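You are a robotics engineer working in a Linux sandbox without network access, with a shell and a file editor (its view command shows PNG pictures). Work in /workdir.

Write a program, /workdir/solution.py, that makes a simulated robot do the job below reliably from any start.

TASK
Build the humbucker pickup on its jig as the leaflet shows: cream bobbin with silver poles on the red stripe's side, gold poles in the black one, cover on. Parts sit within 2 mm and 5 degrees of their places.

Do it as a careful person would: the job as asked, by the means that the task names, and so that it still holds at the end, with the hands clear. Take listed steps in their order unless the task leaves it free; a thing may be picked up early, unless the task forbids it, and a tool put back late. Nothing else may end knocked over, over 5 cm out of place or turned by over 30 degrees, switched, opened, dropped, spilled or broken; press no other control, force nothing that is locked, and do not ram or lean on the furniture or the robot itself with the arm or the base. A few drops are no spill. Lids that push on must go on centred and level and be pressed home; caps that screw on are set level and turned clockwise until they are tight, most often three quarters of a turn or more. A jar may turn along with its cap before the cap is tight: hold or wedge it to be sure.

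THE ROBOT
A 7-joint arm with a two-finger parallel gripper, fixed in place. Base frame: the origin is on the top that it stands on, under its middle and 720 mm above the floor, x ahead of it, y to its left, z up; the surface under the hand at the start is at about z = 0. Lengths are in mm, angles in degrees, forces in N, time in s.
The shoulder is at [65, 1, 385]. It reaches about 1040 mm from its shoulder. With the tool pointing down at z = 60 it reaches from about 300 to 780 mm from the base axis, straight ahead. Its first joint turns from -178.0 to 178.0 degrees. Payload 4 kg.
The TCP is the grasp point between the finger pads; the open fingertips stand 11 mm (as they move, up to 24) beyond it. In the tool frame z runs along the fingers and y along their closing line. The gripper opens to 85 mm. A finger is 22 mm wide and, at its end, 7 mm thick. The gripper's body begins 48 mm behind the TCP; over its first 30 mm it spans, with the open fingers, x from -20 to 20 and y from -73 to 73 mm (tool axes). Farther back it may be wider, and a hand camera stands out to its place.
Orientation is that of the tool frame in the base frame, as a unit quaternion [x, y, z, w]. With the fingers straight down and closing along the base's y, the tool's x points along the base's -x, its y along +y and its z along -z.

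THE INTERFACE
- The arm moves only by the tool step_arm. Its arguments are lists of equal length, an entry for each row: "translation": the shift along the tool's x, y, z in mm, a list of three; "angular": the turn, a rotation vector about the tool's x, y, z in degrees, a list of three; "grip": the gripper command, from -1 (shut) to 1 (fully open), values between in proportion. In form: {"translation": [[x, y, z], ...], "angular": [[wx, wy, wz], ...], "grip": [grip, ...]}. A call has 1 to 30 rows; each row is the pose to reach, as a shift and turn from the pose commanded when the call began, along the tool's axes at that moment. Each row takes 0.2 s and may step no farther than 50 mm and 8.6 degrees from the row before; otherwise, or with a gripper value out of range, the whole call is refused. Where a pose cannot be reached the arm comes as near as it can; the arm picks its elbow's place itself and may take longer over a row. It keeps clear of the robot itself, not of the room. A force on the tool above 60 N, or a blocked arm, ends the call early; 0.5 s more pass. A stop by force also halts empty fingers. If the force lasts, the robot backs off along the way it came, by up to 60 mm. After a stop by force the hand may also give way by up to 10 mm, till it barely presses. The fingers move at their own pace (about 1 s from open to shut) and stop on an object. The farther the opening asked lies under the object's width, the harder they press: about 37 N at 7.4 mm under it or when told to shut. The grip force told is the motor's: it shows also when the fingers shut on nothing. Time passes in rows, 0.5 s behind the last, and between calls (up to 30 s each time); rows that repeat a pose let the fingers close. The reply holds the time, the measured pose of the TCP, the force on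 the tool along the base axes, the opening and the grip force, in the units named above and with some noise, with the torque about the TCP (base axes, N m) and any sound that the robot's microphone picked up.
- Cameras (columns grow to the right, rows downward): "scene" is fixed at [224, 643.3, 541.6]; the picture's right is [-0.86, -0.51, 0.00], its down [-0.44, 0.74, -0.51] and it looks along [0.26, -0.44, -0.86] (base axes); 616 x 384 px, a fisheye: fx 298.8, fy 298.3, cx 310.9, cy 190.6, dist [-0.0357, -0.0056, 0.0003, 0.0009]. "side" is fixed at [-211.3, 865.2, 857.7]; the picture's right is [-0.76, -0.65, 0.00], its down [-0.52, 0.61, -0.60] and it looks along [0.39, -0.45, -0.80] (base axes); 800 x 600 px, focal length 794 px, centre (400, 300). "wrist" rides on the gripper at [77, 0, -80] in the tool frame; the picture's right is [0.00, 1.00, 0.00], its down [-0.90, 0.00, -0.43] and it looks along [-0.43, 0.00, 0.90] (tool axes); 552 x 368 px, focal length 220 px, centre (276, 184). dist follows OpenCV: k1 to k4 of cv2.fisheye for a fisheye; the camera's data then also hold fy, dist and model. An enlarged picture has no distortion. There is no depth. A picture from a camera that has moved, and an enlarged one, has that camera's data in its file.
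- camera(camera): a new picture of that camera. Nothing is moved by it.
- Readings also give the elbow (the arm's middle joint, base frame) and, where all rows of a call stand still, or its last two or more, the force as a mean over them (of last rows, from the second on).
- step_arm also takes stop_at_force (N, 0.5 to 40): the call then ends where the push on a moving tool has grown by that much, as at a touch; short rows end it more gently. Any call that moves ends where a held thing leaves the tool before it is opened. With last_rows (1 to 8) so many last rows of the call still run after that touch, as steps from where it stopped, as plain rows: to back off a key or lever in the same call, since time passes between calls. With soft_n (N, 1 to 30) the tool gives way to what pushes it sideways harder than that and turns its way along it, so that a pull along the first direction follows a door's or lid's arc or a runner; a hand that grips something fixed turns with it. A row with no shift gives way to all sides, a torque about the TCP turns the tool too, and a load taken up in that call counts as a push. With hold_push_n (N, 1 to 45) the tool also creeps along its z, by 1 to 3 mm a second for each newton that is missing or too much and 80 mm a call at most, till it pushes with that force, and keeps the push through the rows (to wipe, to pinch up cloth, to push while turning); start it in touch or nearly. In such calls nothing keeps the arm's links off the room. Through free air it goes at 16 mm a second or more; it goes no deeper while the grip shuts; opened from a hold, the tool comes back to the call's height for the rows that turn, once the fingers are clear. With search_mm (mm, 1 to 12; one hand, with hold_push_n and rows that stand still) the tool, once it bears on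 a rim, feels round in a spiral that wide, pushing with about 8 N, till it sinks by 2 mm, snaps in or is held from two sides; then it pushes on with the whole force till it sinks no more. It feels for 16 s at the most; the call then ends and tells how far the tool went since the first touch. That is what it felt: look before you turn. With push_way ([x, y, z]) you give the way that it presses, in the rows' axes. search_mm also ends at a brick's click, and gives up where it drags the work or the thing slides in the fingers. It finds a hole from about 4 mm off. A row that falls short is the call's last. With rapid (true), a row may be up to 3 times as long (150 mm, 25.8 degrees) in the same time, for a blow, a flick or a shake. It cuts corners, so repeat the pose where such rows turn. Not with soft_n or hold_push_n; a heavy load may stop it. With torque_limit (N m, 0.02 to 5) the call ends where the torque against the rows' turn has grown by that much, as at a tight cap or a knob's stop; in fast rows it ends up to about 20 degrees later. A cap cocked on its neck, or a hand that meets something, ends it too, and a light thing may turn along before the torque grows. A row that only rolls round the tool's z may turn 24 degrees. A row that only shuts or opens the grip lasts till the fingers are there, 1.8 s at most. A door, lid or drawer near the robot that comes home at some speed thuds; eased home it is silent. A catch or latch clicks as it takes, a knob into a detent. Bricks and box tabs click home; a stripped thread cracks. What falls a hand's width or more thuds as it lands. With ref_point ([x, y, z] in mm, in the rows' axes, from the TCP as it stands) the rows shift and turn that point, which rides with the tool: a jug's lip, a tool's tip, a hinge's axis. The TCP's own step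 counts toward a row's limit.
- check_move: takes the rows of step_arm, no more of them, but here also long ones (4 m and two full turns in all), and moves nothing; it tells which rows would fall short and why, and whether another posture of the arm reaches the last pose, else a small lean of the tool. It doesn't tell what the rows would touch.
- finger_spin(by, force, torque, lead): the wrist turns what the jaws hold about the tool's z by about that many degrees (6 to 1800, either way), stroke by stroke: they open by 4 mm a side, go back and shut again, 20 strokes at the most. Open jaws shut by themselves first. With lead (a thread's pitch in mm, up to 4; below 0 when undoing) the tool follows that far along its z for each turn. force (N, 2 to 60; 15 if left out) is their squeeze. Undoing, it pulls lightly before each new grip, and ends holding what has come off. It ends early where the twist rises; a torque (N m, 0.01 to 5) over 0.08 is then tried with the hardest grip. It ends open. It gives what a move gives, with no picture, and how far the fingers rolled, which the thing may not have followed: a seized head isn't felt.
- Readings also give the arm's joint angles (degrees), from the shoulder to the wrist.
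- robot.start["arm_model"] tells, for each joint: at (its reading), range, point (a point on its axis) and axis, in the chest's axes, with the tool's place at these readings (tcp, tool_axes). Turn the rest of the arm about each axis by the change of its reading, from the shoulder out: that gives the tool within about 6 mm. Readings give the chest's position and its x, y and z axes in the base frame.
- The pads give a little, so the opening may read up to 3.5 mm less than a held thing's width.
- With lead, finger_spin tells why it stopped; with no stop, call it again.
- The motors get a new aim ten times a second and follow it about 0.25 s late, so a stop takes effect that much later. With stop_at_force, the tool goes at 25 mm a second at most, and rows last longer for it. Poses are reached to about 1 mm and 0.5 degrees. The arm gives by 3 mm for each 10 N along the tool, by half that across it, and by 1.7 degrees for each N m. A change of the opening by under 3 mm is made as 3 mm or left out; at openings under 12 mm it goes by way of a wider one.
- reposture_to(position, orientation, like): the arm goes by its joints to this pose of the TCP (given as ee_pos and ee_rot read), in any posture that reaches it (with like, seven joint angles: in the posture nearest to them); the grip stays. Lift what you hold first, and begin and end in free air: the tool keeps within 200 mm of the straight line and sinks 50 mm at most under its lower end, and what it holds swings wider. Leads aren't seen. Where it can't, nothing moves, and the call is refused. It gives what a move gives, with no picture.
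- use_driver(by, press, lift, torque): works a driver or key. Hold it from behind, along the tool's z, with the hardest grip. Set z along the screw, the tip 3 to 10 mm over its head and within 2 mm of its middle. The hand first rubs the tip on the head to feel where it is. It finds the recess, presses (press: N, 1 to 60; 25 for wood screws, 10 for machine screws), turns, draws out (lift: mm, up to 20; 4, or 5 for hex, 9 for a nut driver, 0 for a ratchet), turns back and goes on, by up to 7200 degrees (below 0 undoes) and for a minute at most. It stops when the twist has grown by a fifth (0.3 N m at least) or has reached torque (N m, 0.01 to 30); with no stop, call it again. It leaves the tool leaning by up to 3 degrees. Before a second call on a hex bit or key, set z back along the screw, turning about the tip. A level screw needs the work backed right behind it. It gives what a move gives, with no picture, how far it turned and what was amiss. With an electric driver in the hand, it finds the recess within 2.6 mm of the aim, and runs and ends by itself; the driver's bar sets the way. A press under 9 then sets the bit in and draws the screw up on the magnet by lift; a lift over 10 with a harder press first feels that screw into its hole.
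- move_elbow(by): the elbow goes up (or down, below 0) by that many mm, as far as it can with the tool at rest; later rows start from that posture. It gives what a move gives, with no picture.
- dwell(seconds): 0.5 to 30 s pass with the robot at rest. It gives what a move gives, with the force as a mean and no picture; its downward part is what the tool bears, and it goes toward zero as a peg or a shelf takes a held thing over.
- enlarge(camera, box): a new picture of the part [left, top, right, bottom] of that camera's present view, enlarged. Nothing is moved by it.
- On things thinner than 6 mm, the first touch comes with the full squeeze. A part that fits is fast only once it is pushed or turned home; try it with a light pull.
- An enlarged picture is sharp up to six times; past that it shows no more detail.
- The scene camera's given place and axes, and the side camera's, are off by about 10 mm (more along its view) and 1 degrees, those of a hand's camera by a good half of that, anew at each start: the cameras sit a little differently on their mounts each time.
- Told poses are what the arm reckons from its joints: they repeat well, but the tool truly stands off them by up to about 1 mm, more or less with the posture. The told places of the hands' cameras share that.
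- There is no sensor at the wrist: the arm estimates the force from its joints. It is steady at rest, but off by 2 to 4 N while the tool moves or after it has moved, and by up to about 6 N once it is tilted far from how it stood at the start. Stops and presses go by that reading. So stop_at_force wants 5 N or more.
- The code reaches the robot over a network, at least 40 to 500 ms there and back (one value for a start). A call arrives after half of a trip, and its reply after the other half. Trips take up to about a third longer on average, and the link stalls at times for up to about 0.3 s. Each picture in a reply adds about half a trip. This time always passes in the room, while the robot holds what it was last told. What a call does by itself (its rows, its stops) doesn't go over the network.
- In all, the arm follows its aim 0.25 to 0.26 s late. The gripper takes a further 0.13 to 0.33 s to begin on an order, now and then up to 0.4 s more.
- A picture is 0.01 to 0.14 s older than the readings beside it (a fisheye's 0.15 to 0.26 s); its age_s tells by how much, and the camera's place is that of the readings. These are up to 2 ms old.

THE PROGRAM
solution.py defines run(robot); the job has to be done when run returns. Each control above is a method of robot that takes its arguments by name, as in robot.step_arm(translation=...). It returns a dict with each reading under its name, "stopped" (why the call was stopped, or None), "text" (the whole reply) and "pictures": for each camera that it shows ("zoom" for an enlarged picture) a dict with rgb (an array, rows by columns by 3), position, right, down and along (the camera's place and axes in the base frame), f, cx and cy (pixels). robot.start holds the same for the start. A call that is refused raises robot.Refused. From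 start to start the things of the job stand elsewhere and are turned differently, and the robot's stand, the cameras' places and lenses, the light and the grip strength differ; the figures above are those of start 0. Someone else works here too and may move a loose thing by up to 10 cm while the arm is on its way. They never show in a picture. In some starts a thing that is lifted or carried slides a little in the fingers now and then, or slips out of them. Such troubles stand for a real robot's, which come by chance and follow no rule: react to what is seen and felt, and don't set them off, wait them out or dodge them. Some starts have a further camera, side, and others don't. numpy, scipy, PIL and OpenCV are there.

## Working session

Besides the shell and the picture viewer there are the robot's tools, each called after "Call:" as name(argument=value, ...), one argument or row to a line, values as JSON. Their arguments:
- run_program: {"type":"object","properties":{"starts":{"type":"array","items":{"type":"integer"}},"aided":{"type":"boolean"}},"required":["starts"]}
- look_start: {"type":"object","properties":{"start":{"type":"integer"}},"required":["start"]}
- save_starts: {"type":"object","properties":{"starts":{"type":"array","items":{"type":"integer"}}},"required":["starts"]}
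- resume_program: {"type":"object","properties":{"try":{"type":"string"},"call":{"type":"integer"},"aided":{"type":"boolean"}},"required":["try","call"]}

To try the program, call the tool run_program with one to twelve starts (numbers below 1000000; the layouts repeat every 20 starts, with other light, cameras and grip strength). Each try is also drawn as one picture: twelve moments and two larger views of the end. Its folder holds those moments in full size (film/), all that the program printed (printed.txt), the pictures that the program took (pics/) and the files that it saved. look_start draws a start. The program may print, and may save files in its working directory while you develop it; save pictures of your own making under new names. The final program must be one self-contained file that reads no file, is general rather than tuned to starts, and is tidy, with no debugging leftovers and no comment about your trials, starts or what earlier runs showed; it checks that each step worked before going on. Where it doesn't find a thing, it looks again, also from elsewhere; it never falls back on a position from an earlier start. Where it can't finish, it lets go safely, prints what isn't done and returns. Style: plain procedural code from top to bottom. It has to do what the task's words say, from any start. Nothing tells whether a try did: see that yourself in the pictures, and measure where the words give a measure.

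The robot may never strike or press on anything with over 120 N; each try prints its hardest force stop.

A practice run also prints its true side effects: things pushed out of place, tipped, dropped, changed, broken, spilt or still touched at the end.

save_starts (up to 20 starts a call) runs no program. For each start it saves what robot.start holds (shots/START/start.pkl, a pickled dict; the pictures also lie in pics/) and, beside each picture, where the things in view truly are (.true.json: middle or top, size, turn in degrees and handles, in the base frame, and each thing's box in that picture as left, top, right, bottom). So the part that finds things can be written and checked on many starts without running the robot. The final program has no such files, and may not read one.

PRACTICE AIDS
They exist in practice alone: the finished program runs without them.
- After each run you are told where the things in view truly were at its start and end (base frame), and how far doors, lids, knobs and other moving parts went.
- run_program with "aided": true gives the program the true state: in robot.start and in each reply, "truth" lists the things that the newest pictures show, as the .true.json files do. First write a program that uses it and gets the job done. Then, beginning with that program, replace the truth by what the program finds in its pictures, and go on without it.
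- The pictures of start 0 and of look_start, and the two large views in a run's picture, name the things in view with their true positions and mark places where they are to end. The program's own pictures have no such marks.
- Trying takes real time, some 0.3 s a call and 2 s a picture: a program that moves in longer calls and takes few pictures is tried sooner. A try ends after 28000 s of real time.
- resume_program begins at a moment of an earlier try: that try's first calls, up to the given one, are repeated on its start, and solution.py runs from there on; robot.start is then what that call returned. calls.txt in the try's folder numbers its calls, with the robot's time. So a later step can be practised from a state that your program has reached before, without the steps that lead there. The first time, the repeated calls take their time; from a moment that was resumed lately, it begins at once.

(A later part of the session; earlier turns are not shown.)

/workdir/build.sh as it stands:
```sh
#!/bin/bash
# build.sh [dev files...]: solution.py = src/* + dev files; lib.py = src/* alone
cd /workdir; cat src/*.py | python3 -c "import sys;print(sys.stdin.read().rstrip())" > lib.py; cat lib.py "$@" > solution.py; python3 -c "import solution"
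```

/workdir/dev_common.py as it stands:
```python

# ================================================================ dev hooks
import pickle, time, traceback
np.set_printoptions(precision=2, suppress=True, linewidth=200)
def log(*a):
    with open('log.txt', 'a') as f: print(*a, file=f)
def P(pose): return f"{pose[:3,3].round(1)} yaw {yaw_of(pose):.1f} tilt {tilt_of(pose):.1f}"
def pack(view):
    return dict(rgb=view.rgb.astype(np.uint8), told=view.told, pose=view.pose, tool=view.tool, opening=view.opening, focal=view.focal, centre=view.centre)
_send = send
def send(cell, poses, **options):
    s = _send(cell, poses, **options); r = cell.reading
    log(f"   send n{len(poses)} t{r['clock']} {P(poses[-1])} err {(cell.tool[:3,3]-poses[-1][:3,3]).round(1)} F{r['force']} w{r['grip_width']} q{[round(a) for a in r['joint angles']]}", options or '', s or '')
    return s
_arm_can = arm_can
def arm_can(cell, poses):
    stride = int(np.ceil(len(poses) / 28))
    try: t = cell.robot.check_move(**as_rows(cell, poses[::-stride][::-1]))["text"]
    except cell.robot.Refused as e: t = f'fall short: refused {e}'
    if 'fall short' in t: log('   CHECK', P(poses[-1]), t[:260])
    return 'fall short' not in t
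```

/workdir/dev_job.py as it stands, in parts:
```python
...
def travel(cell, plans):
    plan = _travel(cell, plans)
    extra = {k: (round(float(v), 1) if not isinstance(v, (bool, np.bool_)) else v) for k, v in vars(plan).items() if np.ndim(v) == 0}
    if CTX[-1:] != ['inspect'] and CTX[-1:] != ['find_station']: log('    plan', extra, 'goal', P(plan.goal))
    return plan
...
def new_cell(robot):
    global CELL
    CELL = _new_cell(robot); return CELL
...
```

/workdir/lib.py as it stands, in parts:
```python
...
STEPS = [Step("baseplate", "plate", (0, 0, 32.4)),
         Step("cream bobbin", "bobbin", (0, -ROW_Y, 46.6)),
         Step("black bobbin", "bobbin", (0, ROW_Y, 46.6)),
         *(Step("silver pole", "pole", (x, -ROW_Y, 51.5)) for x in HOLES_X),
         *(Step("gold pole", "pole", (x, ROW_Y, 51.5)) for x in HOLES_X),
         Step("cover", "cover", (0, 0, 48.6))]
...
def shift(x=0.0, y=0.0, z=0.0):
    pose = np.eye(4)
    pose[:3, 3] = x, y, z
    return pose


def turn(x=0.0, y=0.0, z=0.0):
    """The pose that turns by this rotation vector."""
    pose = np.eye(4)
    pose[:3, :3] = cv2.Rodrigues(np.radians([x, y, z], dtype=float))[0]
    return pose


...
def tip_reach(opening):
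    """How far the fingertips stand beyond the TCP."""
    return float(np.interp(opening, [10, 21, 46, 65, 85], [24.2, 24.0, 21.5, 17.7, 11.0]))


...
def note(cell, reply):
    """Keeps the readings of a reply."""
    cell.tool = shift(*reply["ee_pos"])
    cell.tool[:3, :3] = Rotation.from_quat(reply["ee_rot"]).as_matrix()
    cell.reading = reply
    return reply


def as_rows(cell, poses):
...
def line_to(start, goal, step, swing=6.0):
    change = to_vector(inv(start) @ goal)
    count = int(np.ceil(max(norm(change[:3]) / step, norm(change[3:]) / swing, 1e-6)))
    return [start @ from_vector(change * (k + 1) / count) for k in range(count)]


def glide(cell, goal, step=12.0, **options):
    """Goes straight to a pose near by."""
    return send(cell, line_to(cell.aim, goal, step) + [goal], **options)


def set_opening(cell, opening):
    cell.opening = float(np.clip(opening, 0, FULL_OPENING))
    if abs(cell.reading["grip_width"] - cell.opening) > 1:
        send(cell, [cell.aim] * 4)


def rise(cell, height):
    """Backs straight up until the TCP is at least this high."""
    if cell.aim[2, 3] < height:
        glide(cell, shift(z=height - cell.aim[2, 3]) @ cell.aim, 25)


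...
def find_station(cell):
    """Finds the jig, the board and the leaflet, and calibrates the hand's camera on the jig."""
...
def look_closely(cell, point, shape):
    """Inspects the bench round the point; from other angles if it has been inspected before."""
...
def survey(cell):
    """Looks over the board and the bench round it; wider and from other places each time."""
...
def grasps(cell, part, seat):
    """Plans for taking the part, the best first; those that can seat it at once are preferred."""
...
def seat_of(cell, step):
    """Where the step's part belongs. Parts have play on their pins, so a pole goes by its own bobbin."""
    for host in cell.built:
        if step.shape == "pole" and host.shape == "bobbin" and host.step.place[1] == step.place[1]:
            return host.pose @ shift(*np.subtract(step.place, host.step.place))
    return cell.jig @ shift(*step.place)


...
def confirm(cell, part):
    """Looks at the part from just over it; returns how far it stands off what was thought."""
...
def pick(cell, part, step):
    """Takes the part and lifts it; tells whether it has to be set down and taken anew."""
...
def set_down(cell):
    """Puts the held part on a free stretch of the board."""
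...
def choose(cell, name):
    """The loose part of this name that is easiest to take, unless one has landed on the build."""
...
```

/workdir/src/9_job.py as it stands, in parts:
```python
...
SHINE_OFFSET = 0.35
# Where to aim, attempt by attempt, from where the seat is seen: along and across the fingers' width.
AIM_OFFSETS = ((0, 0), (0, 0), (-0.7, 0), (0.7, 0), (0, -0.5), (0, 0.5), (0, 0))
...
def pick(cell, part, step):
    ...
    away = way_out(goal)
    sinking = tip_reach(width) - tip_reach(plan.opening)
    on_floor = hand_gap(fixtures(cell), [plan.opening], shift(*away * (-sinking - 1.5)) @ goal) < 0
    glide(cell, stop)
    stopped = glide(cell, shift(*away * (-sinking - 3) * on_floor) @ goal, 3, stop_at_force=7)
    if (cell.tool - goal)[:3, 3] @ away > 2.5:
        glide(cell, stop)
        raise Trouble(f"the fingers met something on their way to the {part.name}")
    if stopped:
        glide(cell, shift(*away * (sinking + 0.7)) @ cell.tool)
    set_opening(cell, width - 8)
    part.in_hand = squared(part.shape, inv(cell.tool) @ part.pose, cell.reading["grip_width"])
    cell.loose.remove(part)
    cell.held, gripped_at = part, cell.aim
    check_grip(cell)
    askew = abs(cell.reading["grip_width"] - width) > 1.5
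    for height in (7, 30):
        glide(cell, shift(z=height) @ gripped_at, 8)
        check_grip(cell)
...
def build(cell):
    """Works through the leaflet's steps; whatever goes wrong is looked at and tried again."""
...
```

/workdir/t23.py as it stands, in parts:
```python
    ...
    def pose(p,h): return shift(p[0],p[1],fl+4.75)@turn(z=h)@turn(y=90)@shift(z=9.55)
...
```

```bash
cd /workdir && awk '/> pick/{p=1} /> clear_up/{p=0} p' runs/029_start714/log.txt | grep -v "snap #\|     fit " | sed 's/ q\[[^]]*\]//' | cut -c1-190 | head -150
```

```text
 > pick t176.6 baseplate baseplate
   send n4 t181.1 [ 117.8 -218.4  144.8] yaw -135.4 tilt 12.0 err [ 0.7  0.4 -0.2] F[-0.8, 0.7, 0.1] w56.4  
   send n20 t188.7 [ 123.7 -282.4   71.4] yaw -44.4 tilt 13.1 err [-0.2  0.8  0.1] F[0.2, 0.9, 1.1] w56.4  
    plan {'cost': 2.6, 'regrasp': False, 'span': 45.8, 'opening': 60.8} goal [ 129.1 -276.9   38.3] yaw -44.4 tilt 13.1
   send n4 t190.2 [ 123.7 -282.3   71.4] yaw -44.4 tilt 13.1 err [-0.2  0.7  0.1] F[0.1, 0.9, 1.1] w61.1  
  > confirm t190.2 baseplate
    confirmed baseplate q0.87 [ 132.3 -274.2   19.6] yaw 135.6 tilt 18.1 | off truth [ 1.7  0.2 -4.9] yaw 136.0 tilt 19
   send n2 t191.4 [ 124.  -282.6   71.4] yaw -44.4 tilt 13.1 err [ 0.  -0.4  0.1] F[-1.0, 1.6, 1.2] w61.1  
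   send n15 t195.0 [ 130.3 -276.2   32.4] yaw -44.4 tilt 13.1 err [-1.1 -1.1  2.2] F[-1.7, 0.2, 7.2] w61.6 {'stop_at_force': 7} 
   send n4 t196.9 [ 130.3 -276.2   32.4] yaw -44.4 tilt 13.1 err [ 0.1 -1.   7.3] F[-0.9, 0.2, 19.0] w38.7  
 ! pick: the baseplate is not in the fingers
! try_step: the baseplate is not in the fingers
 > pick t210.8 baseplate baseplate
   send n4 t215.7 [ 191.4 -255.7  134.9] yaw -109.9 tilt 0.0 err [-0.1 -0.  -0.1] F[-1.4, 0.3, 0.1] w55.9  
   send n19 t222.2 [ 138.2 -301.9   70.4] yaw -44.4 tilt 11.8 err [-0.6  0.2 -0.7] F[-0.7, 0.9, 0.2] w55.9  
    plan {'cost': 4.1, 'regrasp': False, 'span': 45.8, 'opening': 60.8} goal [ 143.  -297.    37.1] yaw -44.4 tilt 11.8
   send n4 t223.8 [ 138.1 -301.9   70.3] yaw -44.4 tilt 11.8 err [-0.5  0.3 -0.6] F[-0.9, 0.8, 0.1] w60.8  
  > confirm t223.8 baseplate
    confirmed baseplate q0.92 [ 128.6 -277.8   18.3] yaw -44.3 tilt 16.8 | off truth [ 0.9  0.5 -5.2] yaw 135.0 tilt 16
   send n2 t225.0 [ 138.3 -302.2   70.4] yaw -44.3 tilt 11.8 err [0.3 0.2 0.4] F[-0.8, 1.3, -1.5] w60.8  
   send n15 t228.6 [ 143.9 -296.3   31.3] yaw -44.3 tilt 11.8 err [-1.6 -0.2  3.2] F[-1.2, 1.1, 2.5] w60.8 {'stop_at_force': 7} stopped in row 15: the force on the tool changed by as much as
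   send n2 t229.6 [ 141.8 -297.    38.1] yaw -44.4 tilt 11.6 err [ 0.5 -0.4 -0.4] F[-1.3, -0.5, -1.2] w60.8  
   send n4 t231.8 [ 142.  -297.2   37.9] yaw -44.4 tilt 11.7 err [0.7 0.1 2.3] F[0.5, 3.4, 7.8] w34.8  
 ! pick: the baseplate is not in the fingers
! try_step: the baseplate is not in the fingers
 > pick t245.4 baseplate baseplate
   send n4 t250.5 [ 221.3 -317.4  135. ] yaw -134.9 tilt 0.0 err [ 0.3  0.5 -0.1] F[-0.9, 1.0, 0.1] w55.9  
   send n23 t258.8 [ 109.8 -278.9   70.4] yaw -45.4 tilt 8.8 err [0.2 0.4 0. ] F[-0.8, 0.1, 1.3] w55.9  
    plan {'cost': 3.4, 'regrasp': False, 'span': 45.8, 'opening': 55.8} goal [ 113.5 -275.3   36.8] yaw -45.4 tilt 8.8
  > confirm t258.8 baseplate
    confirmed baseplate q0.92 [ 124.3 -282.1   18. ] yaw 134.7 tilt 13.8 | off truth [ 0.6  0.2 -4.5] yaw 135.0 tilt 13
   send n2 t259.9 [ 110.1 -279.1   70.4] yaw -45.3 tilt 8.8 err [-0.1  0.4  0.2] F[-1.0, 0.1, 1.2] w55.9  
   send n15 t263.6 [ 114.3 -274.8   31.9] yaw -45.3 tilt 8.8 err [-0.3 -0.5  1.4] F[-0.3, 0.6, 4.8] w56.4 {'stop_at_force': 7} 
   send n4 t265.6 [ 114.3 -274.9   32.1] yaw -45.3 tilt 8.8 err [1.4 1.2 5.8] F[3.6, 4.7, 17.7] w39.5  
 ! pick: the baseplate is not in the fingers
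! try_step: the baseplate is not in the fingers
 > pick t345.8 baseplate baseplate
   send n4 t352.1 [ 188.9 -236.8  135. ] yaw -84.9 tilt 0.0 err [-0.1 -0.2  0.3] F[-1.7, 0.0, 0.7] w56.4  
   send n25 t361.1 [ 116.5 -289.9   69.8] yaw 134.7 tilt 9.2 err [-0.   0.7 -0.1] F[-0.2, 0.1, 0.2] w56.4  
    plan {'cost': 4.7, 'regrasp': False, 'span': 45.8, 'opening': 60.8} goal [ 120.4 -286.    36.2] yaw 134.7 tilt 9.2
   send n4 t362.9 [ 116.5 -289.8   69.8] yaw 134.7 tilt 9.2 err [-0.   0.6 -0.2] F[-0.4, -0.2, 0.0] w61.1  
  > confirm t362.9 baseplate
    confirmed baseplate q0.86 [ 122.8 -283.6   17.3] yaw -45.3 tilt 14.2 | off truth [ 1.1  0.7 -4.2] yaw 135.0 tilt 13
   send n2 t364.1 [ 116.8 -289.4   69.8] yaw 134.7 tilt 9.2 err [-0.3  0.2 -0.2] F[-0.4, -0.1, 0.0] w61.1  
   send n15 t367.8 [ 121.3 -284.9   30.3] yaw 134.7 tilt 9.2 err [-0.4 -0.3  2.7] F[1.0, -0.9, 3.7] w61.1 {'stop_at_force': 7} stopped in row 15: the force on the tool changed by as much as 
   send n2 t368.8 [ 120.5 -285.6   36.6] yaw 134.7 tilt 9.2 err [-0.2  0.4 -0.4] F[-0.1, -0.1, 0.8] w61.1  
   send n4 t371.1 [ 120.4 -285.4   36.4] yaw 134.7 tilt 9.2 err [0.9 0.8 3.1] F[-0.7, 0.3, 2.4] w34.8  stopped in row 1: the held thing left the tool; the commanded pose is now the measured 
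 ! pick: the baseplate is not in the fingers
! try_step: the baseplate is not in the fingers
 > pick t457.8 baseplate baseplate
   send n4 t464.1 [  91.8 -272.3  135.1] yaw -4.9 tilt 0.0 err [-0.4 -0.2  0.4] F[-0.5, 0.3, 0.0] w55.9  
   send n13 t471.3 [ 123.6 -300.3   69.3] yaw -45.2 tilt 8.3 err [-0.  0.  0.] F[-1.9, -0.4, -0.1] w55.9  
    plan {'cost': 3.3, 'regrasp': False, 'span': 45.8, 'opening': 60.8} goal [ 127.1 -296.9   35.6] yaw -45.2 tilt 8.3
   send n4 t473.1 [ 123.6 -300.3   69.3] yaw -45.2 tilt 8.3 err [-0.   0.1  0. ] F[-2.0, -0.3, -0.1] w61.1  
  > confirm t473.1 baseplate
    confirmed baseplate q0.89 [ 120.2 -286.9   16.6] yaw 134.8 tilt 13.3 | off truth [ 0.4  0.3 -4.9] yaw 135.0 tilt 12
   send n2 t474.3 [ 123.2 -300.7   69.3] yaw -45.2 tilt 8.3 err [-0.1 -0.5 -0.2] F[-1.5, 0.0, -0.9] w61.1  
   send n15 t478.1 [ 127.3 -296.6   29.7] yaw -45.2 tilt 8.3 err [-0.5 -0.6  3. ] F[-1.1, 1.5, 2.6] w61.1 {'stop_at_force': 7} stopped in row 15: the force on the tool changed by as much as 
   send n2 t479.1 [ 126.4 -297.6   36.3] yaw -45.2 tilt 8.3 err [-0.2 -0.9 -0.3] F[-1.3, 0.2, 0.1] w61.1  
   send n4 t481.1 [ 126.3 -298.    36.2] yaw -45.2 tilt 8.3 err [-0.3 -1.1  1.2] F[-2.5, -1.2, 3.2] w38.5  
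 ! pick: the baseplate is not in the fingers
! try_step: the baseplate is not in the fingers
 > pick t493.6 baseplate baseplate
   send n4 t501.1 [ 186.9 -277.5  135. ] yaw -109.9 tilt 0.1 err [-0.4 -0.1 -0.1] F[-1.6, 0.2, 0.2] w55.9  
   send n21 t508.3 [ 136.4 -304.3   65.2] yaw 134.7 tilt 0.0 err [-0.2  0.1  0.2] F[-3.0, 1.9, 0.5] w55.9  
    plan {'cost': 5.1, 'regrasp': False, 'span': 45.8, 'opening': 60.8} goal [ 136.4 -304.3   31.2] yaw 134.7 tilt 0.0
   send n4 t509.9 [ 136.4 -304.3   65.2] yaw 134.7 tilt 0.0 err [-0.1  0.1  0.2] F[-3.2, 1.8, 0.7] w61.1  
  > confirm t509.9 baseplate
    confirmed baseplate q0.90 [ 119.8 -286.5   12.1] yaw -45.2 tilt 0.0 | off truth [-0.2 -0.5 -5.5] yaw 135.0 tilt 0
   send n2 t511.0 [ 136.7 -303.5   65.2] yaw 134.8 tilt 0.0 err [-0.1  0.2  0.1] F[-0.8, 1.0, 1.2] w61.1  
   send n15 t514.8 [ 136.7 -303.5   25.2] yaw 134.8 tilt 0.0 err [-0.6  0.7  2.3] F[-1.1, -0.6, 1.8] w61.1 {'stop_at_force': 7} stopped in row 15: the force on the tool changed by as much as
   send n2 t515.8 [ 136.1 -302.8   31.2] yaw 134.7 tilt 0.0 err [ 0.3  0.1 -0.4] F[-1.8, -1.7, 0.3] w61.1  
   send n4 t517.8 [ 136.2 -302.8   31. ] yaw 134.7 tilt 0.1 err [0.8 0.2 3.6] F[0.0, 0.3, 8.5] w38.5  
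 ! pick: the baseplate is not in the fingers
! try_step: the baseplate is not in the fingers
 > pick t656.5 baseplate baseplate
   send n4 t688.6 [ 358.7 -709.4  193.1] yaw 44.6 tilt 12.0 err [0.  0.2 0.2] F[-0.5, -0.4, 1.4] w55.9  
   send n45 t701.9 [ 102.1 -270.4   65.2] yaw 134.6 tilt 0.0 err [ 0.3 -0.4  0.3] F[-1.4, 0.1, 0.5] w55.9  
    plan {'cost': 5.8, 'regrasp': False, 'span': 45.8, 'opening': 60.8} goal [ 102.1 -270.4   31.2] yaw 134.6 tilt 0.0
   send n4 t703.7 [ 102.1 -270.4   65.3] yaw 134.7 tilt 0.0 err [ 0.3 -0.4  0.2] F[-1.5, 0.2, 0.6] w61.1  
  > confirm t703.7 baseplate
    confirmed baseplate q0.80 [ 119.5 -287.2   12.1] yaw 134.6 tilt 0.0 | off truth [ 0.5 -0.2 -5.5] yaw 135.0 tilt 0
   send n2 t704.8 [ 102.6 -270.1   65.2] yaw 134.6 tilt 0.0 err [-0.2 -0.7  0.3] F[-1.3, -0.1, 0.6] w61.1  
   send n15 t708.6 [ 102.6 -270.1   25.2] yaw 134.6 tilt 0.0 err [-0.8  0.6  2.3] F[-2.0, -1.2, 2.9] w61.1 {'stop_at_force': 7} stopped in row 15: the force on the tool changed by as much as
   send n2 t709.6 [ 101.8 -269.5   31.2] yaw 134.4 tilt 0.1 err [ 0.3  0.1 -0.3] F[-2.0, -0.7, 0.8] w61.1  
   send n4 t711.8 [ 101.9 -269.4   31. ] yaw 134.4 tilt 0.2 err [ 0.3  0.2 -0. ] F[-1.5, 0.2, -0.6] w45.5  
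   send n2 t712.7 [ 102.  -269.4   38. ] yaw 134.4 tilt 0.1 err [ 0.3 -0.1 -0.2] F[-1.8, -1.3, -0.5] w45.5  
   send n4 t714.1 [ 102.  -269.4   61. ] yaw 134.4 tilt 0.1 err [-0.1 -0.4  0.6] F[0.2, -0.4, 0.1] w45.5  
 > insert t714.1 baseplate
   send n29 t721.2 [ 222.7 -406.4   74. ] yaw -44.8 tilt 0.0 err [-0.3 -0.3  0. ] F[-1.1, -0.4, 0.3] w45.5  
    plan {'cost': 0.0, 'yaw': 180.0, 'play': -3.0} goal [ 222.7 -406.4   48.3] yaw -44.8 tilt 0.0
  > measure_in_hand t721.2
    in hand True [-24.95   0.12  19.53   0.2    1.06   0.34] baseplate q0.80 [ 204.8 -389.4   54.1] yaw -45.4 tilt 1.3 | off truth [-0.2 -0.4 -3.5] yaw -45.0 tilt 4
  > fit_jig t721.2
    jig True [ 204.9 -389.1    0. ] yaw 135.1 tilt 0.0  | off truth [-0.1 -0.1 -0. ] yaw 135.0 tilt 0
  > lower_in t721.2
   send n2 t722.5 [ 223.1 -406.8   74.2] yaw -44.5 tilt 1.1 err [-0.3  0.1 -0.2] F[-1.5, 0.1, 0.1] w45.5  
   send n3 t723.7 [ 223.1 -406.8   64.2] yaw -44.5 tilt 1.1 err [-0.3  0.1 -0.1] F[-0.8, -0.9, -0.3] w45.5  
   send n15 t726.8 [ 223.1 -406.8   48.5] yaw -44.5 tilt 1.1 err [0.2 0.3 6.4] F[-1.3, 0.0, 1.3] w37.2 {'stop_at_force': 8} stopped in row 12: the force on the tool changed by as much as was
  ! lower_in: the baseplate is not in the fingers
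 ! insert: the baseplate is not in the fingers
! try_step: the baseplate is not in the fingers
```

```bash
cd /workdir && cat > dev_flat.py <<'EOF'

# ---- dev: ways to pinch the plate off the flat board
def trial(cell, part, yaw, spare, back, squeezes):
    width = 45.8
    goal = part.pose @ shift(z=-3.1) @ turn(z=yaw) @ turn(x=180) @ shift(z=-tip_reach(width))
    stop = shift(z=34) @ goal
    set_opening(cell, width + spare)
    glide(cell, stop)
    change = confirm(cell, part)
    goal = change @ goal
    sinking = tip_reach(width) - tip_reach(width + spare)
    glide(cell, shift(z=8) @ goal)
    stopped = glide(cell, shift(z=-sinking - 5) @ goal, 3, stop_at_force=7)
    touch, f0 = cell.tool[2, 3], cell.reading['force'][2]
    glide(cell, shift(z=sinking + back) @ cell.tool)
    at = cell.aim
    out = []
    for s in squeezes:
        set_opening(cell, width - s)
        r = cell.reading
        out.append(f"w{r['grip_width']} g{r['gripper_force']} dz{cell.tool[2,3]-touch-sinking:.1f} F{r['force'][2]}")
    ok = cell.reading['grip_width'] > width - 3.6
    if ok:
        send(cell, line_to(at, shift(z=10) @ at, 5) + [shift(x, 0, 10) @ at for x in (20, -20, 20, 0, 0)])
        ok = cell.reading['grip_width'] > width - 3.6
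        out.append(f"lifted w{cell.reading['grip_width']} F{cell.reading['force'][2]}")
        glide(cell, shift(z=0.5) @ at, 4)
    log(f"TRIAL spare {spare} back {back} sq {squeezes} {'OK' if ok else 'FAIL'} touch {touch - tip_reach(width + spare):.1f} F{f0} {bool(stopped)} |", ' | '.join(out))
    if not ok: glide(cell, shift(z=8) @ at)
    set_opening(cell, width + 10)
    glide(cell, shift(z=34) @ at)
    return ok

VARIANTS = [(15, 0.7, (8,)), (15, -1, (8,)), (15, -2.5, (8,)), (15, 0.7, (2,)), (15, -1, (2,)), (6, 0.7, (8,)), (6, -1, (8,)), (6, -1, (2,)), (6, -1, (2, 8)), (6, 1.5, (2,))]
def run(robot):
    cell = new_cell(robot)
    try:
        find_station(cell)
        survey(cell)
        part = choose(cell, 'baseplate')
        pick(cell, part, STEPS[0]); set_down(cell)
        look_closely(cell, cell.doubt, 'plate')
        part = choose(cell, 'baseplate')
        set_opening(cell, 60)
        plan = travel(cell, grasps(cell, part, seat_of(cell, STEPS[0])))
        yaw = 0 if (plan.goal[:3, 0] @ part.pose[:3, 0]) > 0 else 180
        for repeat in range(3):
            for variant in VARIANTS:
                trial(cell, part, yaw, *variant)
    except Exception: log(traceback.format_exc())
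    rise(cell, 180)
EOF
./build.sh dev_common.py dev_job.py dev_flat.py
```

```text
(no output)
```

Call:
run_program(
  starts=[703,707],
  aided=true,
)

```text
start 703: the program ran to its end; ended at 663 s after 422 calls; force stops 0; side effects: none; picture: runs/030_start703/film.png
truly, at the start (base frame, mm): brass baseplate middle [80.0, 255.0, 25.0], turned -90.0 degrees; wound cream bobbin middle [165.0, 226.0, 16.0], turned 31.0 degrees; wound black bobbin middle [225.0, 487.0, 16.0], turned 93.0 degrees; silver pole piece middle [67.0, 649.0, 23.0], turned -90.0 degrees; silver pole piece middle [138.0, 645.0, 19.0], turned 169.0 degrees; silver pole piece middle [117.0, 515.0, 19.0], turned 119.0 degrees; silver pole piece middle [60.0, 408.0, 19.0], turned -40.0 degrees; gold pole piece middle [156.0, 529.0, 19.0], turned 75.0 degrees; gold pole piece middle [67.0, 613.0, 23.0], turned -90.0 degrees; gold pole piece middle [58.0, 499.0, 19.0], turned -61.0 degrees; gold pole piece middle [-16.0, 328.0, 10.0], turned -81.0 degrees; black pickup cover middle [195.0, 595.0, 17.0], turned -90.0 degrees; pickup leaflet middle [376.0, 362.0, 133.0], turned -93.0 degrees; pickup jig middle [130.0, 420.0, 24.0], turned -90.0 degrees; pickup parts board middle [140.0, 420.0, 9.0], turned -90.0 degrees; blue flannel middle [280.0, -1.0, 17.0], its own corners [[250.0, 72.0, 1.0], [206.0, -28.0, 2.0], [303.0, -97.0, 7.0], [354.0, 79.0, 3.0]], 30% lying open
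truly, at the end (base frame, mm): brass baseplate middle [-21.0, 406.0, 7.0], turned -90.0 degrees; wound cream bobbin middle [165.0, 226.0, 16.0], turned 31.0 degrees; wound black bobbin middle [225.0, 487.0, 16.0], turned 93.0 degrees; silver pole piece middle [67.0, 649.0, 23.0], turned -90.0 degrees; silver pole piece middle [138.0, 645.0, 19.0], turned 169.0 degrees; silver pole piece middle [117.0, 515.0, 19.0], turned 119.0 degrees; silver pole piece middle [60.0, 408.0, 19.0], turned -40.0 degrees; gold pole piece middle [156.0, 529.0, 19.0], turned 75.0 degrees; gold pole piece middle [67.0, 613.0, 23.0], turned -90.0 degrees; gold pole piece middle [58.0, 499.0, 19.0], turned -61.0 degrees; gold pole piece middle [-16.0, 328.0, 10.0], turned -81.0 degrees; black pickup cover middle [195.0, 595.0, 17.0], turned -90.0 degrees; pickup jig middle [130.0, 420.0, 24.0], turned -90.0 degrees; pickup parts board middle [140.0, 420.0, 9.0], turned -90.0 degrees; pickup leaflet middle [376.0, 362.0, 133.0], turned -93.0 degrees

start 707: the program ran to its end; ended at 528 s after 356 calls; force stops 0; side effects: none; picture: runs/030_start707/film.png
truly, at the start (base frame, mm): brass baseplate middle [180.0, 305.0, 25.0], turned -90.0 degrees; wound cream bobbin middle [303.0, 212.0, 16.0], turned 165.0 degrees; wound black bobbin middle [336.0, 517.0, 16.0], turned 84.0 degrees; silver pole piece middle [118.0, 692.0, 5.0], turned 89.0 degrees; silver pole piece middle [238.0, 685.0, 19.0], turned -122.0 degrees; silver pole piece middle [107.0, 396.0, 10.0], turned -4.0 degrees; silver pole piece middle [158.0, 565.0, 19.0], turned -117.0 degrees; gold pole piece middle [251.0, 604.0, 19.0], turned -165.0 degrees; gold pole piece middle [246.0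, 577.0, 19.0], turned -67.0 degrees; gold pole piece middle [129.0, 597.0, 10.0], turned -118.0 degrees; gold pole piece middle [92.0, 331.0, 10.0], turned 33.0 degrees; black pickup cover middle [295.0, 645.0, 17.0], turned -90.0 degrees; pickup jig middle [230.0, 470.0, 24.0], turned -90.0 degrees; pickup leaflet middle [507.0, 487.0, 133.0], turned -86.0 degrees; pickup parts board middle [240.0, 470.0, 9.0], turned -90.0 degrees
truly, at the end (base frame, mm): brass baseplate middle [276.0, 323.0, 16.0], turned -152.0 degrees; wound cream bobbin middle [303.0, 212.0, 16.0], turned 165.0 degrees; wound black bobbin middle [336.0, 517.0, 16.0], turned 85.0 degrees; silver pole piece middle [118.0, 692.0, 5.0], turned 89.0 degrees; silver pole piece middle [238.0, 685.0, 19.0], turned -122.0 degrees; silver pole piece middle [107.0, 396.0, 10.0], turned -4.0 degrees; silver pole piece middle [158.0, 565.0, 19.0], turned -117.0 degrees; gold pole piece middle [251.0, 604.0, 19.0], turned -165.0 degrees; gold pole piece middle [246.0, 577.0, 19.0], turned -67.0 degrees; gold pole piece middle [129.0, 597.0, 10.0], turned -118.0 degrees; gold pole piece middle [92.0, 331.0, 10.0], turned 33.0 degrees; black pickup cover middle [295.0, 645.0, 17.0], turned -90.0 degrees; pickup jig middle [230.0, 470.0, 24.0], turned -90.0 degrees; pickup parts board middle [240.0, 470.0, 9.0], turned -90.0 degrees; pickup leaflet middle [507.0, 487.0, 133.0], turned -86.0 degrees; blue flannel middle [380.0, 49.0, 17.0], its own corners [[350.0, 122.0, 1.0], [306.0, 22.0, 2.0], [403.0, -47.0, 7.0], [454.0, 129.0, 3.0]], 30% lying open
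```

```bash
cd /workdir && for s in 703 707; do echo == $s; grep -A12 "TRIAL\|Traceback" runs/030_start$s/log.txt | grep "TRIAL\|Error\|Trouble" | cut -c7-200 | sort -s -k1,7; done
```

```text
== 703
spare 15 back -1 sq (2,) OK touch 0.4 F0.7 True | w45.5 g20.3 dz-0.1 F2.4 | lifted w45.5 F-1.9
spare 15 back -1 sq (2,) OK touch 0.6 F2.1 True | w45.5 g20.2 dz-0.2 F3.2 | lifted w45.5 F-1.5
spare 15 back -1 sq (2,) OK touch 0.2 F0.3 True | w45.5 g19.8 dz0.2 F1.7 | lifted w45.5 F-2.0
spare 15 back -1 sq (8,) OK touch 0.2 F-0.1 True | w45.5 g29.1 dz0.2 F2.0 | lifted w45.5 F-0.3
spare 15 back -1 sq (8,) OK touch 0.2 F0.9 True | w45.5 g36.6 dz0.4 F1.7 | lifted w45.5 F-1.7
spare 15 back -1 sq (8,) OK touch 0.5 F1.8 True | w45.5 g29.3 dz0.1 F3.4 | lifted w45.5 F-1.8
spare 15 back -2.5 sq (8,) OK touch 0.3 F0.1 True | w45.5 g29.4 dz0.0 F4.6 | lifted w45.5 F-1.1
spare 15 back -2.5 sq (8,) OK touch 0.3 F0.8 True | w45.5 g29.3 dz0.1 F4.8 | lifted w45.5 F-1.2
spare 15 back -2.5 sq (8,) OK touch 0.4 F1.9 True | w45.5 g37.1 dz0.1 F5.6 | lifted w45.5 F-1.8
spare 15 back 0.7 sq (2,) OK touch 0.3 F1.1 True | w45.5 g19.7 dz0.4 F0.0 | lifted w45.5 F-1.5
spare 15 back 0.7 sq (2,) OK touch 0.1 F1.4 True | w43.7 g0.9 dz3.1 F5.2 | lifted w43.7 F-0.2
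spare 15 back 0.7 sq (2,) OK touch 0.2 F0.8 True | w45.5 g19.4 dz0.4 F0.0 | lifted w45.5 F-1.5
spare 15 back 0.7 sq (8,) FAIL touch 0.5 F1.3 True | w38.0 g0.1 dz3.7 F5.5
spare 15 back 0.7 sq (8,) FAIL touch 0.5 F2.3 True | w36.9 g2.4 dz3.8 F5.7
spare 15 back 0.7 sq (8,) OK touch 0.3 F1.2 True | w45.5 g29.0 dz0.7 F-0.2 | lifted w45.5 F-1.4
spare 6 back -1 sq (2, 8) OK touch 0.4 F1.6 True | w45.5 g20.4 dz-0.1 F3.3 | w45.5 g40.3 dz0.0 F4.4 | lifted w45.5 F-1.5
spare 6 back -1 sq (2, 8) OK touch 0.2 F0.9 True | w45.5 g20.3 dz0.1 F3.2 | w45.5 g40.2 dz0.2 F3.7 | lifted w45.5 F-2.2
spare 6 back -1 sq (2, 8) OK touch 0.4 F0.8 True | w45.5 g20.1 dz0.1 F2.5 | w45.5 g40.5 dz0.2 F2.1 | lifted w45.5 F-1.5
spare 6 back -1 sq (2,) OK touch 0.5 F1.1 True | w45.5 g19.7 dz-0.3 F1.7 | lifted w45.5 F-0.8
spare 6 back -1 sq (2,) OK touch 0.5 F0.7 True | w45.5 g20.3 dz-0.1 F2.3 | lifted w45.5 F-2.6
spare 6 back -1 sq (2,) OK touch 0.6 F0.9 True | w45.5 g20.2 dz-0.1 F4.2 | lifted w45.5 F-1.1
spare 6 back -1 sq (8,) OK touch 0.3 F-0.1 True | w45.5 g33.1 dz0.0 F3.5 | lifted w45.5 F-0.5
spare 6 back -1 sq (8,) OK touch 0.6 F0.2 True | w45.5 g32.8 dz0.0 F2.9 | lifted w45.5 F-1.5
spare 6 back -1 sq (8,) OK touch 0.4 F0.8 True | w45.5 g32.8 dz0.0 F2.7 | lifted w45.5 F-1.7
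spare 6 back 0.7 sq (8,) FAIL touch 0.3 F1.6 True | w38.5 g0.5 dz3.8 F4.8
spare 6 back 0.7 sq (8,) FAIL touch 0.5 F1.8 True | w38.5 g0.2 dz3.7 F5.9
spare 6 back 0.7 sq (8,) FAIL touch 0.5 F1.2 True | w38.5 g0.4 dz3.6 F5.3
spare 6 back 1.5 sq (2,) OK touch 0.6 F0.2 True | w43.9 g0.1 dz2.4 F0.9 | lifted w43.9 F-0.1
spare 6 back 1.5 sq (2,) OK touch 0.3 F0.4 True | w43.9 g0.3 dz2.8 F2.1 | lifted w43.9 F-1.0
spare 6 back 1.5 sq (2,) OK touch 0.7 F0.2 True | w43.9 g0.1 dz2.3 F1.3 | lifted w43.9 F-0.6
== 707
ath>.Trouble: the baseplate is not where it was seen
ise Trouble(f"the {part.name} is not where it was seen")
spare 15 back -1 sq (2,) OK touch 8.9 F0.9 True | w45.7 g16.8 dz0.1 F2.5 | lifted w45.7 F-1.9
spare 15 back -1 sq (2,) OK touch 9.6 F4.1 True | w45.7 g18.0 dz-0.3 F1.5 | lifted w45.7 F-1.1
spare 15 back -1 sq (8,) OK touch 9.1 F0.5 True | w45.7 g29.8 dz0.1 F3.6 | lifted w45.7 F-1.1
spare 15 back -1 sq (8,) OK touch 9.1 F1.4 True | w45.7 g30.1 dz-0.1 F2.9 | lifted w45.7 F-1.1
spare 15 back -1 sq (8,) OK touch 9.0 F2.3 True | w45.7 g30.4 dz0.3 F2.3 | lifted w45.7 F-1.5
spare 15 back -2.5 sq (8,) OK touch 8.8 F0.8 True | w45.7 g30.4 dz0.3 F7.2 | lifted w45.7 F-2.5
spare 15 back -2.5 sq (8,) OK touch 8.9 F0.6 True | w45.7 g30.0 dz0.0 F7.1 | lifted w45.7 F-3.0
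spare 15 back -2.5 sq (8,) OK touch 9.3 F1.5 True | w45.7 g30.6 dz0.0 F4.9 | lifted w45.7 F-0.8
spare 15 back 0.7 sq (2,) OK touch 8.9 F0.9 True | w45.7 g17.4 dz0.7 F0.2 | lifted w45.7 F-0.7
spare 15 back 0.7 sq (2,) OK touch 9.1 F0.9 True | w45.7 g17.0 dz0.3 F0.9 | lifted w45.7 F-2.2
spare 15 back 0.7 sq (2,) OK touch 9.1 F0.6 True | w45.7 g16.5 dz1.1 F0.4 | lifted w44.3 F0.8
spare 15 back 0.7 sq (8,) OK touch 9.2 F1.6 True | w45.7 g30.3 dz0.3 F-0.1 | lifted w45.7 F0.2
spare 15 back 0.7 sq (8,) OK touch 9.0 F2.3 True | w45.7 g30.5 dz0.3 F-2.0 | lifted w45.7 F-0.7
spare 15 back 0.7 sq (8,) OK touch 9.2 F1.1 True | w45.7 g30.3 dz0.0 F-2.5 | lifted w45.7 F-1.9
spare 6 back -1 sq (2, 8) OK touch 9.1 F0.5 True | w45.7 g18.2 dz0.1 F1.7 | w45.7 g30.2 dz0.2 F1.7 | lifted w45.7 F-1.7
spare 6 back -1 sq (2, 8) OK touch 9.1 F0.2 True | w45.7 g17.9 dz0.0 F2.3 | w45.7 g30.0 dz0.0 F2.4 | lifted w45.7 F-1.3
spare 6 back -1 sq (2,) OK touch 9.3 F0.4 True | w45.7 g17.9 dz-0.3 F1.7 | lifted w45.7 F-1.6
spare 6 back -1 sq (2,) OK touch 9.1 F1.2 True | w45.7 g17.6 dz0.2 F2.6 | lifted w45.7 F-1.3
spare 6 back -1 sq (8,) OK touch 9.2 F1.3 True | w45.7 g30.3 dz0.3 F2.3 | lifted w45.7 F-1.8
spare 6 back -1 sq (8,) OK touch 10.3 F0.1 True | w45.7 g30.8 dz-1.0 F1.4 | lifted w45.7 F-1.4
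spare 6 back 0.7 sq (8,) FAIL touch 9.2 F1.2 True | w38.5 g0.0 dz3.9 F1.8
spare 6 back 0.7 sq (8,) FAIL touch 9.2 F0.7 True | w38.9 g1.2 dz3.4 F7.1
spare 6 back 1.5 sq (2,) OK touch 9.2 F1.0 True | w44.3 g0.5 dz2.6 F1.8 | lifted w43.9 F-0.3
spare 6 back 1.5 sq (2,) OK touch 9.3 F1.5 True | w44.3 g1.1 dz2.4 F0.9 | lifted w43.9 F-0.7
```

```bash
cd /workdir && python3 - <<'EOF'
p='src/9_job.py'
s=open(p).read()
old="""    if stopped:
        glide(cell, shift(*away * (sinking + 0.7)) @ cell.tool)
"""
new="""    if part.shape == "plate" and (stopped or on_floor):
        glide(cell, shift(*away * (sinking - TIP_PRESS)) @ cell.tool)
    elif stopped:
        glide(cell, shift(*away * (sinking + 0.7)) @ cell.tool)
"""
assert old in s
s=s.replace(old,new)
old="""# Where to aim, attempt"""
new="""# Shutting fingers ride up over the thin baseplate unless their tips are sprung this far onto the floor.
TIP_PRESS = 1.5
# Where to aim, attempt"""
assert old in s
s=s.replace(old,new)
open(p,'w').write(s)
EOF
cat > dev_pdrop.py <<'EOF'

# ---- dev: drop the baseplate again and again between its slats and the jig
def run(robot):
    cell = new_cell(robot)
    try:
        find_station(cell)
        survey(cell)
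        del STEPS[1:]
        rng = np.random.default_rng(int(abs(cell.jig[0, 3]) * 1000))
        for repeat in range(5):
            if cell.built:
                part = cell.built.pop(); part.step = None; cell.loose.append(part)
            part = choose(cell, 'baseplate')
            pick(cell, part, STEPS[0])
            f = rng.uniform(0, 0.75)
            spot = cell.jig @ shift(165 * (1 - f), -50 * (1 - f), 52)
            options = [spot @ turn(z=y) @ inv(part.in_hand) for y in (0, 180)]
            goal = min(options, key=strain)
            travel(cell, [SimpleNamespace(goal=goal, stop=goal)])
            way = cell.jig[:3, :3] @ (-21, 6.4, 0)
            args = as_rows(cell, [shift(*way * k * 0.7) @ goal for k in (0.3, 1, 2)])
            args['grip'] = [2 * 51 / 85 - 1] * 3
            note(cell, cell.robot.step_arm(**args)); cell.aim, cell.readings = cell.tool, 1
            send(cell, [cell.aim] * 5)
            log('DROP', repeat, 'at', P(inv(cell.jig) @ cell.tool), 'w', cell.reading['grip_width'])
            cell.doubt = cell.tool[:3, 3]
            build(cell)
            log('DONE', repeat)
    except Exception: log(traceback.format_exc()); print('CRASH')
    rise(cell, 180)
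EOF
./build.sh dev_common.py dev_job.py dev_pdrop.py
```

```text
(no output)
```

Call:
run_program(
  starts=[703,707,708,711],
  aided=true,
)

```text
start 703: the program ran to its end; ended at 1183 s after 801 calls; force stops 0; side effects: none; picture: runs/031_start703/film.png
truly, at the start (base frame, mm): brass baseplate middle [80.0, 255.0, 25.0], turned -90.0 degrees; wound cream bobbin middle [165.0, 226.0, 16.0], turned 31.0 degrees; wound black bobbin middle [225.0, 487.0, 16.0], turned 93.0 degrees; silver pole piece middle [67.0, 649.0, 23.0], turned -90.0 degrees; silver pole piece middle [138.0, 645.0, 19.0], turned 169.0 degrees; silver pole piece middle [117.0, 515.0, 19.0], turned 119.0 degrees; silver pole piece middle [60.0, 408.0, 19.0], turned -40.0 degrees; gold pole piece middle [156.0, 529.0, 19.0], turned 75.0 degrees; gold pole piece middle [67.0, 613.0, 23.0], turned -90.0 degrees; gold pole piece middle [58.0, 499.0, 19.0], turned -61.0 degrees; gold pole piece middle [-16.0, 328.0, 10.0], turned -81.0 degrees; black pickup cover middle [195.0, 595.0, 17.0], turned -90.0 degrees; pickup leaflet middle [376.0, 362.0, 133.0], turned -93.0 degrees; pickup jig middle [130.0, 420.0, 24.0], turned -90.0 degrees; pickup parts board middle [140.0, 420.0, 9.0], turned -90.0 degrees; blue flannel middle [280.0, -1.0, 17.0], its own corners [[250.0, 72.0, 1.0], [206.0, -28.0, 2.0], [303.0, -97.0, 7.0], [354.0, 79.0, 3.0]], 30% lying open
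truly, at the end (base frame, mm): brass baseplate middle [130.0, 420.0, 36.0], turned -90.0 degrees; wound cream bobbin middle [165.0, 226.0, 16.0], turned 31.0 degrees; wound black bobbin middle [225.0, 487.0, 16.0], turned 93.0 degrees; silver pole piece middle [67.0, 649.0, 23.0], turned -90.0 degrees; silver pole piece middle [138.0, 645.0, 19.0], turned 169.0 degrees; silver pole piece middle [117.0, 515.0, 19.0], turned 119.0 degrees; silver pole piece middle [60.0, 408.0, 19.0], turned -40.0 degrees; gold pole piece middle [156.0, 529.0, 19.0], turned 75.0 degrees; gold pole piece middle [67.0, 613.0, 23.0], turned -90.0 degrees; gold pole piece middle [58.0, 499.0, 19.0], turned -61.0 degrees; gold pole piece middle [-16.0, 328.0, 10.0], turned -81.0 degrees; black pickup cover middle [195.0, 595.0, 17.0], turned -90.0 degrees; pickup jig middle [130.0, 420.0, 24.0], turned -90.0 degrees; pickup parts board middle [140.0, 420.0, 9.0], turned -90.0 degrees; pickup leaflet middle [376.0, 362.0, 133.0], turned -93.0 degrees; blue flannel middle [280.0, -1.0, 17.0], its own corners [[250.0, 72.0, 1.0], [206.0, -28.0, 2.0], [303.0, -97.0, 7.0], [354.0, 79.0, 3.0]], 30% lying open
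Trying again: the baseplate is not in the fingers.

start 707: the program ran to its end; ended at 599 s after 418 calls; force stops 0; side effects: none; picture: runs/031_start707/film.png
truly, at the start (base frame, mm): brass baseplate middle [180.0, 305.0, 25.0], turned -90.0 degrees; wound cream bobbin middle [303.0, 212.0, 16.0], turned 165.0 degrees; wound black bobbin middle [336.0, 517.0, 16.0], turned 84.0 degrees; silver pole piece middle [118.0, 692.0, 5.0], turned 89.0 degrees; silver pole piece middle [238.0, 685.0, 19.0], turned -122.0 degrees; silver pole piece middle [107.0, 396.0, 10.0], turned -4.0 degrees; silver pole piece middle [158.0, 565.0, 19.0], turned -117.0 degrees; gold pole piece middle [251.0, 604.0, 19.0], turned -165.0 degrees; gold pole piece middle [246.0, 577.0, 19.0], turned -67.0 degrees; gold pole piece middle [129.0, 597.0, 10.0], turned -118.0 degrees; gold pole piece middle [92.0, 331.0, 10.0], turned 33.0 degrees; black pickup cover middle [295.0, 645.0, 17.0], turned -90.0 degrees; pickup jig middle [230.0, 470.0, 24.0], turned -90.0 degrees; pickup leaflet middle [507.0, 487.0, 133.0], turned -86.0 degrees; pickup parts board middle [240.0, 470.0, 9.0], turned -90.0 degrees
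truly, at the end (base frame, mm): brass baseplate middle [205.0, 396.0, 30.0], turned -76.0 degrees; wound cream bobbin middle [303.0, 212.0, 16.0], turned 165.0 degrees; wound black bobbin middle [336.0, 517.0, 16.0], turned 84.0 degrees; silver pole piece middle [118.0, 692.0, 5.0], turned 89.0 degrees; silver pole piece middle [238.0, 685.0, 19.0], turned -122.0 degrees; silver pole piece middle [107.0, 396.0, 10.0], turned -4.0 degrees; silver pole piece middle [158.0, 565.0, 19.0], turned -117.0 degrees; gold pole piece middle [251.0, 604.0, 19.0], turned -165.0 degrees; gold pole piece middle [246.0, 577.0, 19.0], turned -67.0 degrees; gold pole piece middle [129.0, 597.0, 10.0], turned -118.0 degrees; gold pole piece middle [92.0, 331.0, 10.0], turned 33.0 degrees; black pickup cover middle [295.0, 645.0, 17.0], turned -90.0 degrees; pickup jig middle [230.0, 470.0, 24.0], turned -90.0 degrees; pickup parts board middle [240.0, 470.0, 9.0], turned -90.0 degrees; pickup leaflet middle [507.0, 487.0, 133.0], turned -86.0 degrees; blue flannel middle [380.0, 49.0, 17.0], its own corners [[350.0, 122.0, 1.0], [306.0, 22.0, 2.0], [403.0, -47.0, 7.0], [454.0, 129.0, 3.0]], 30% lying open
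CRASH

start 708: the program ran to its end; ended at 130 s after 76 calls; force stops 0; side effects: none; picture: runs/031_start708/film.png
truly, at the start (base frame, mm): brass baseplate middle [308.0, 53.0, 25.0], turned -135.0 degrees; wound cream bobbin middle [354.0, 7.0, 16.0], turned -135.0 degrees; wound black bobbin middle [424.0, -67.0, 14.0], turned -104.0 degrees; silver pole piece middle [540.0, 383.0, 10.0], turned 155.0 degrees; silver pole piece middle [681.0, 265.0, 19.0], turned 81.0 degrees; silver pole piece middle [477.0, 302.0, 10.0], turned 29.0 degrees; silver pole piece middle [276.0, 112.0, 10.0], turned 116.0 degrees; gold pole piece middle [537.0, 189.0, 19.0], turned -58.0 degrees; gold pole piece middle [600.0, 262.0, 19.0], turned -21.0 degrees; gold pole piece middle [412.0, 202.0, 19.0], turned -52.0 degrees; gold pole piece middle [448.0, 268.0, 10.0], turned -160.0 degrees; black pickup cover middle [643.0, 192.0, 17.0], turned 138.0 degrees; pickup leaflet middle [655.0, -55.0, 133.0], turned -134.0 degrees; pickup jig middle [460.0, 134.0, 24.0], turned -135.0 degrees; pickup parts board middle [467.0, 127.0, 9.0], turned -135.0 degrees; blue flannel middle [268.0, -269.0, 17.0], its own corners [[299.0, -197.0, 1.0], [197.0, -237.0, 2.0], [216.0, -354.0, 7.0], [377.0, -265.0, 3.0]], 30% lying open
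truly, at the end (base frame, mm): brass baseplate middle [308.0, 52.0, 25.0], turned -135.0 degrees; wound cream bobbin middle [354.0, 7.0, 16.0], turned -135.0 degrees; wound black bobbin middle [424.0, -67.0, 14.0], turned -104.0 degrees; silver pole piece middle [540.0, 383.0, 10.0], turned 155.0 degrees; silver pole piece middle [681.0, 265.0, 19.0], turned 81.0 degrees; silver pole piece middle [477.0, 302.0, 10.0], turned 29.0 degrees; silver pole piece middle [276.0, 112.0, 10.0], turned 116.0 degrees; gold pole piece middle [537.0, 189.0, 19.0], turned -58.0 degrees; gold pole piece middle [600.0, 262.0, 19.0], turned -21.0 degrees; gold pole piece middle [412.0, 202.0, 19.0], turned -52.0 degrees; gold pole piece middle [448.0, 268.0, 10.0], turned -160.0 degrees; black pickup cover middle [643.0, 192.0, 17.0], turned 138.0 degrees; pickup jig middle [460.0, 134.0, 24.0], turned -135.0 degrees; pickup parts board middle [467.0, 127.0, 9.0], turned -135.0 degrees; blue flannel middle [268.0, -269.0, 17.0], its own corners [[299.0, -197.0, 1.0], [197.0, -237.0, 2.0], [216.0, -354.0, 7.0], [377.0, -265.0, 3.0]], 30% lying open; pickup leaflet middle [655.0, -55.0, 133.0], turned -134.0 degrees
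CRASH

start 711: the program ran to its end; ended at 144 s after 77 calls; force stops 0; side effects: none; picture: runs/031_start711/film.png
truly, at the start (base frame, mm): brass baseplate middle [180.0, 255.0, 25.0], turned -90.0 degrees; wound cream bobbin middle [258.0, 279.0, 16.0], turned -80.0 degrees; wound black bobbin middle [305.0, 255.0, 16.0], turned -90.0 degrees; silver pole piece middle [110.0, 659.0, 10.0], turned -44.0 degrees; silver pole piece middle [241.0, 611.0, 19.0], turned -169.0 degrees; silver pole piece middle [155.0, 393.0, 19.0], turned -58.0 degrees; silver pole piece middle [159.0, 483.0, 19.0], turned 91.0 degrees; gold pole piece middle [130.0, 624.0, 10.0], turned 51.0 degrees; gold pole piece middle [320.0, 690.0, 10.0], turned -157.0 degrees; gold pole piece middle [106.0, 276.0, 10.0], turned -122.0 degrees; gold pole piece middle [209.0, 541.0, 23.0], turned -90.0 degrees; black pickup cover middle [290.0, 564.0, 17.0], turned 82.0 degrees; pickup jig middle [230.0, 420.0, 24.0], turned -90.0 degrees; pickup parts board middle [240.0, 420.0, 9.0], turned -90.0 degrees
truly, at the end (base frame, mm): brass baseplate middle [190.0, 373.0, 28.0], turned -88.0 degrees; wound cream bobbin middle [258.0, 279.0, 16.0], turned -80.0 degrees; wound black bobbin middle [305.0, 255.0, 16.0], turned -90.0 degrees; silver pole piece middle [110.0, 659.0, 10.0], turned -44.0 degrees; silver pole piece middle [241.0, 611.0, 19.0], turned -169.0 degrees; silver pole piece middle [155.0, 393.0, 19.0], turned -58.0 degrees; silver pole piece middle [159.0, 483.0, 19.0], turned 91.0 degrees; gold pole piece middle [130.0, 624.0, 10.0], turned 51.0 degrees; gold pole piece middle [320.0, 690.0, 10.0], turned -157.0 degrees; gold pole piece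 middle [106.0, 276.0, 10.0], turned -122.0 degrees; gold pole piece middle [209.0, 541.0, 23.0], turned -90.0 degrees; black pickup cover middle [290.0, 564.0, 17.0], turned 82.0 degrees; pickup jig middle [230.0, 420.0, 24.0], turned -90.0 degrees; pickup parts board middle [240.0, 420.0, 9.0], turned -90.0 degrees; pickup leaflet middle [488.0, 339.0, 133.0], turned -94.0 degrees
CRASH
```

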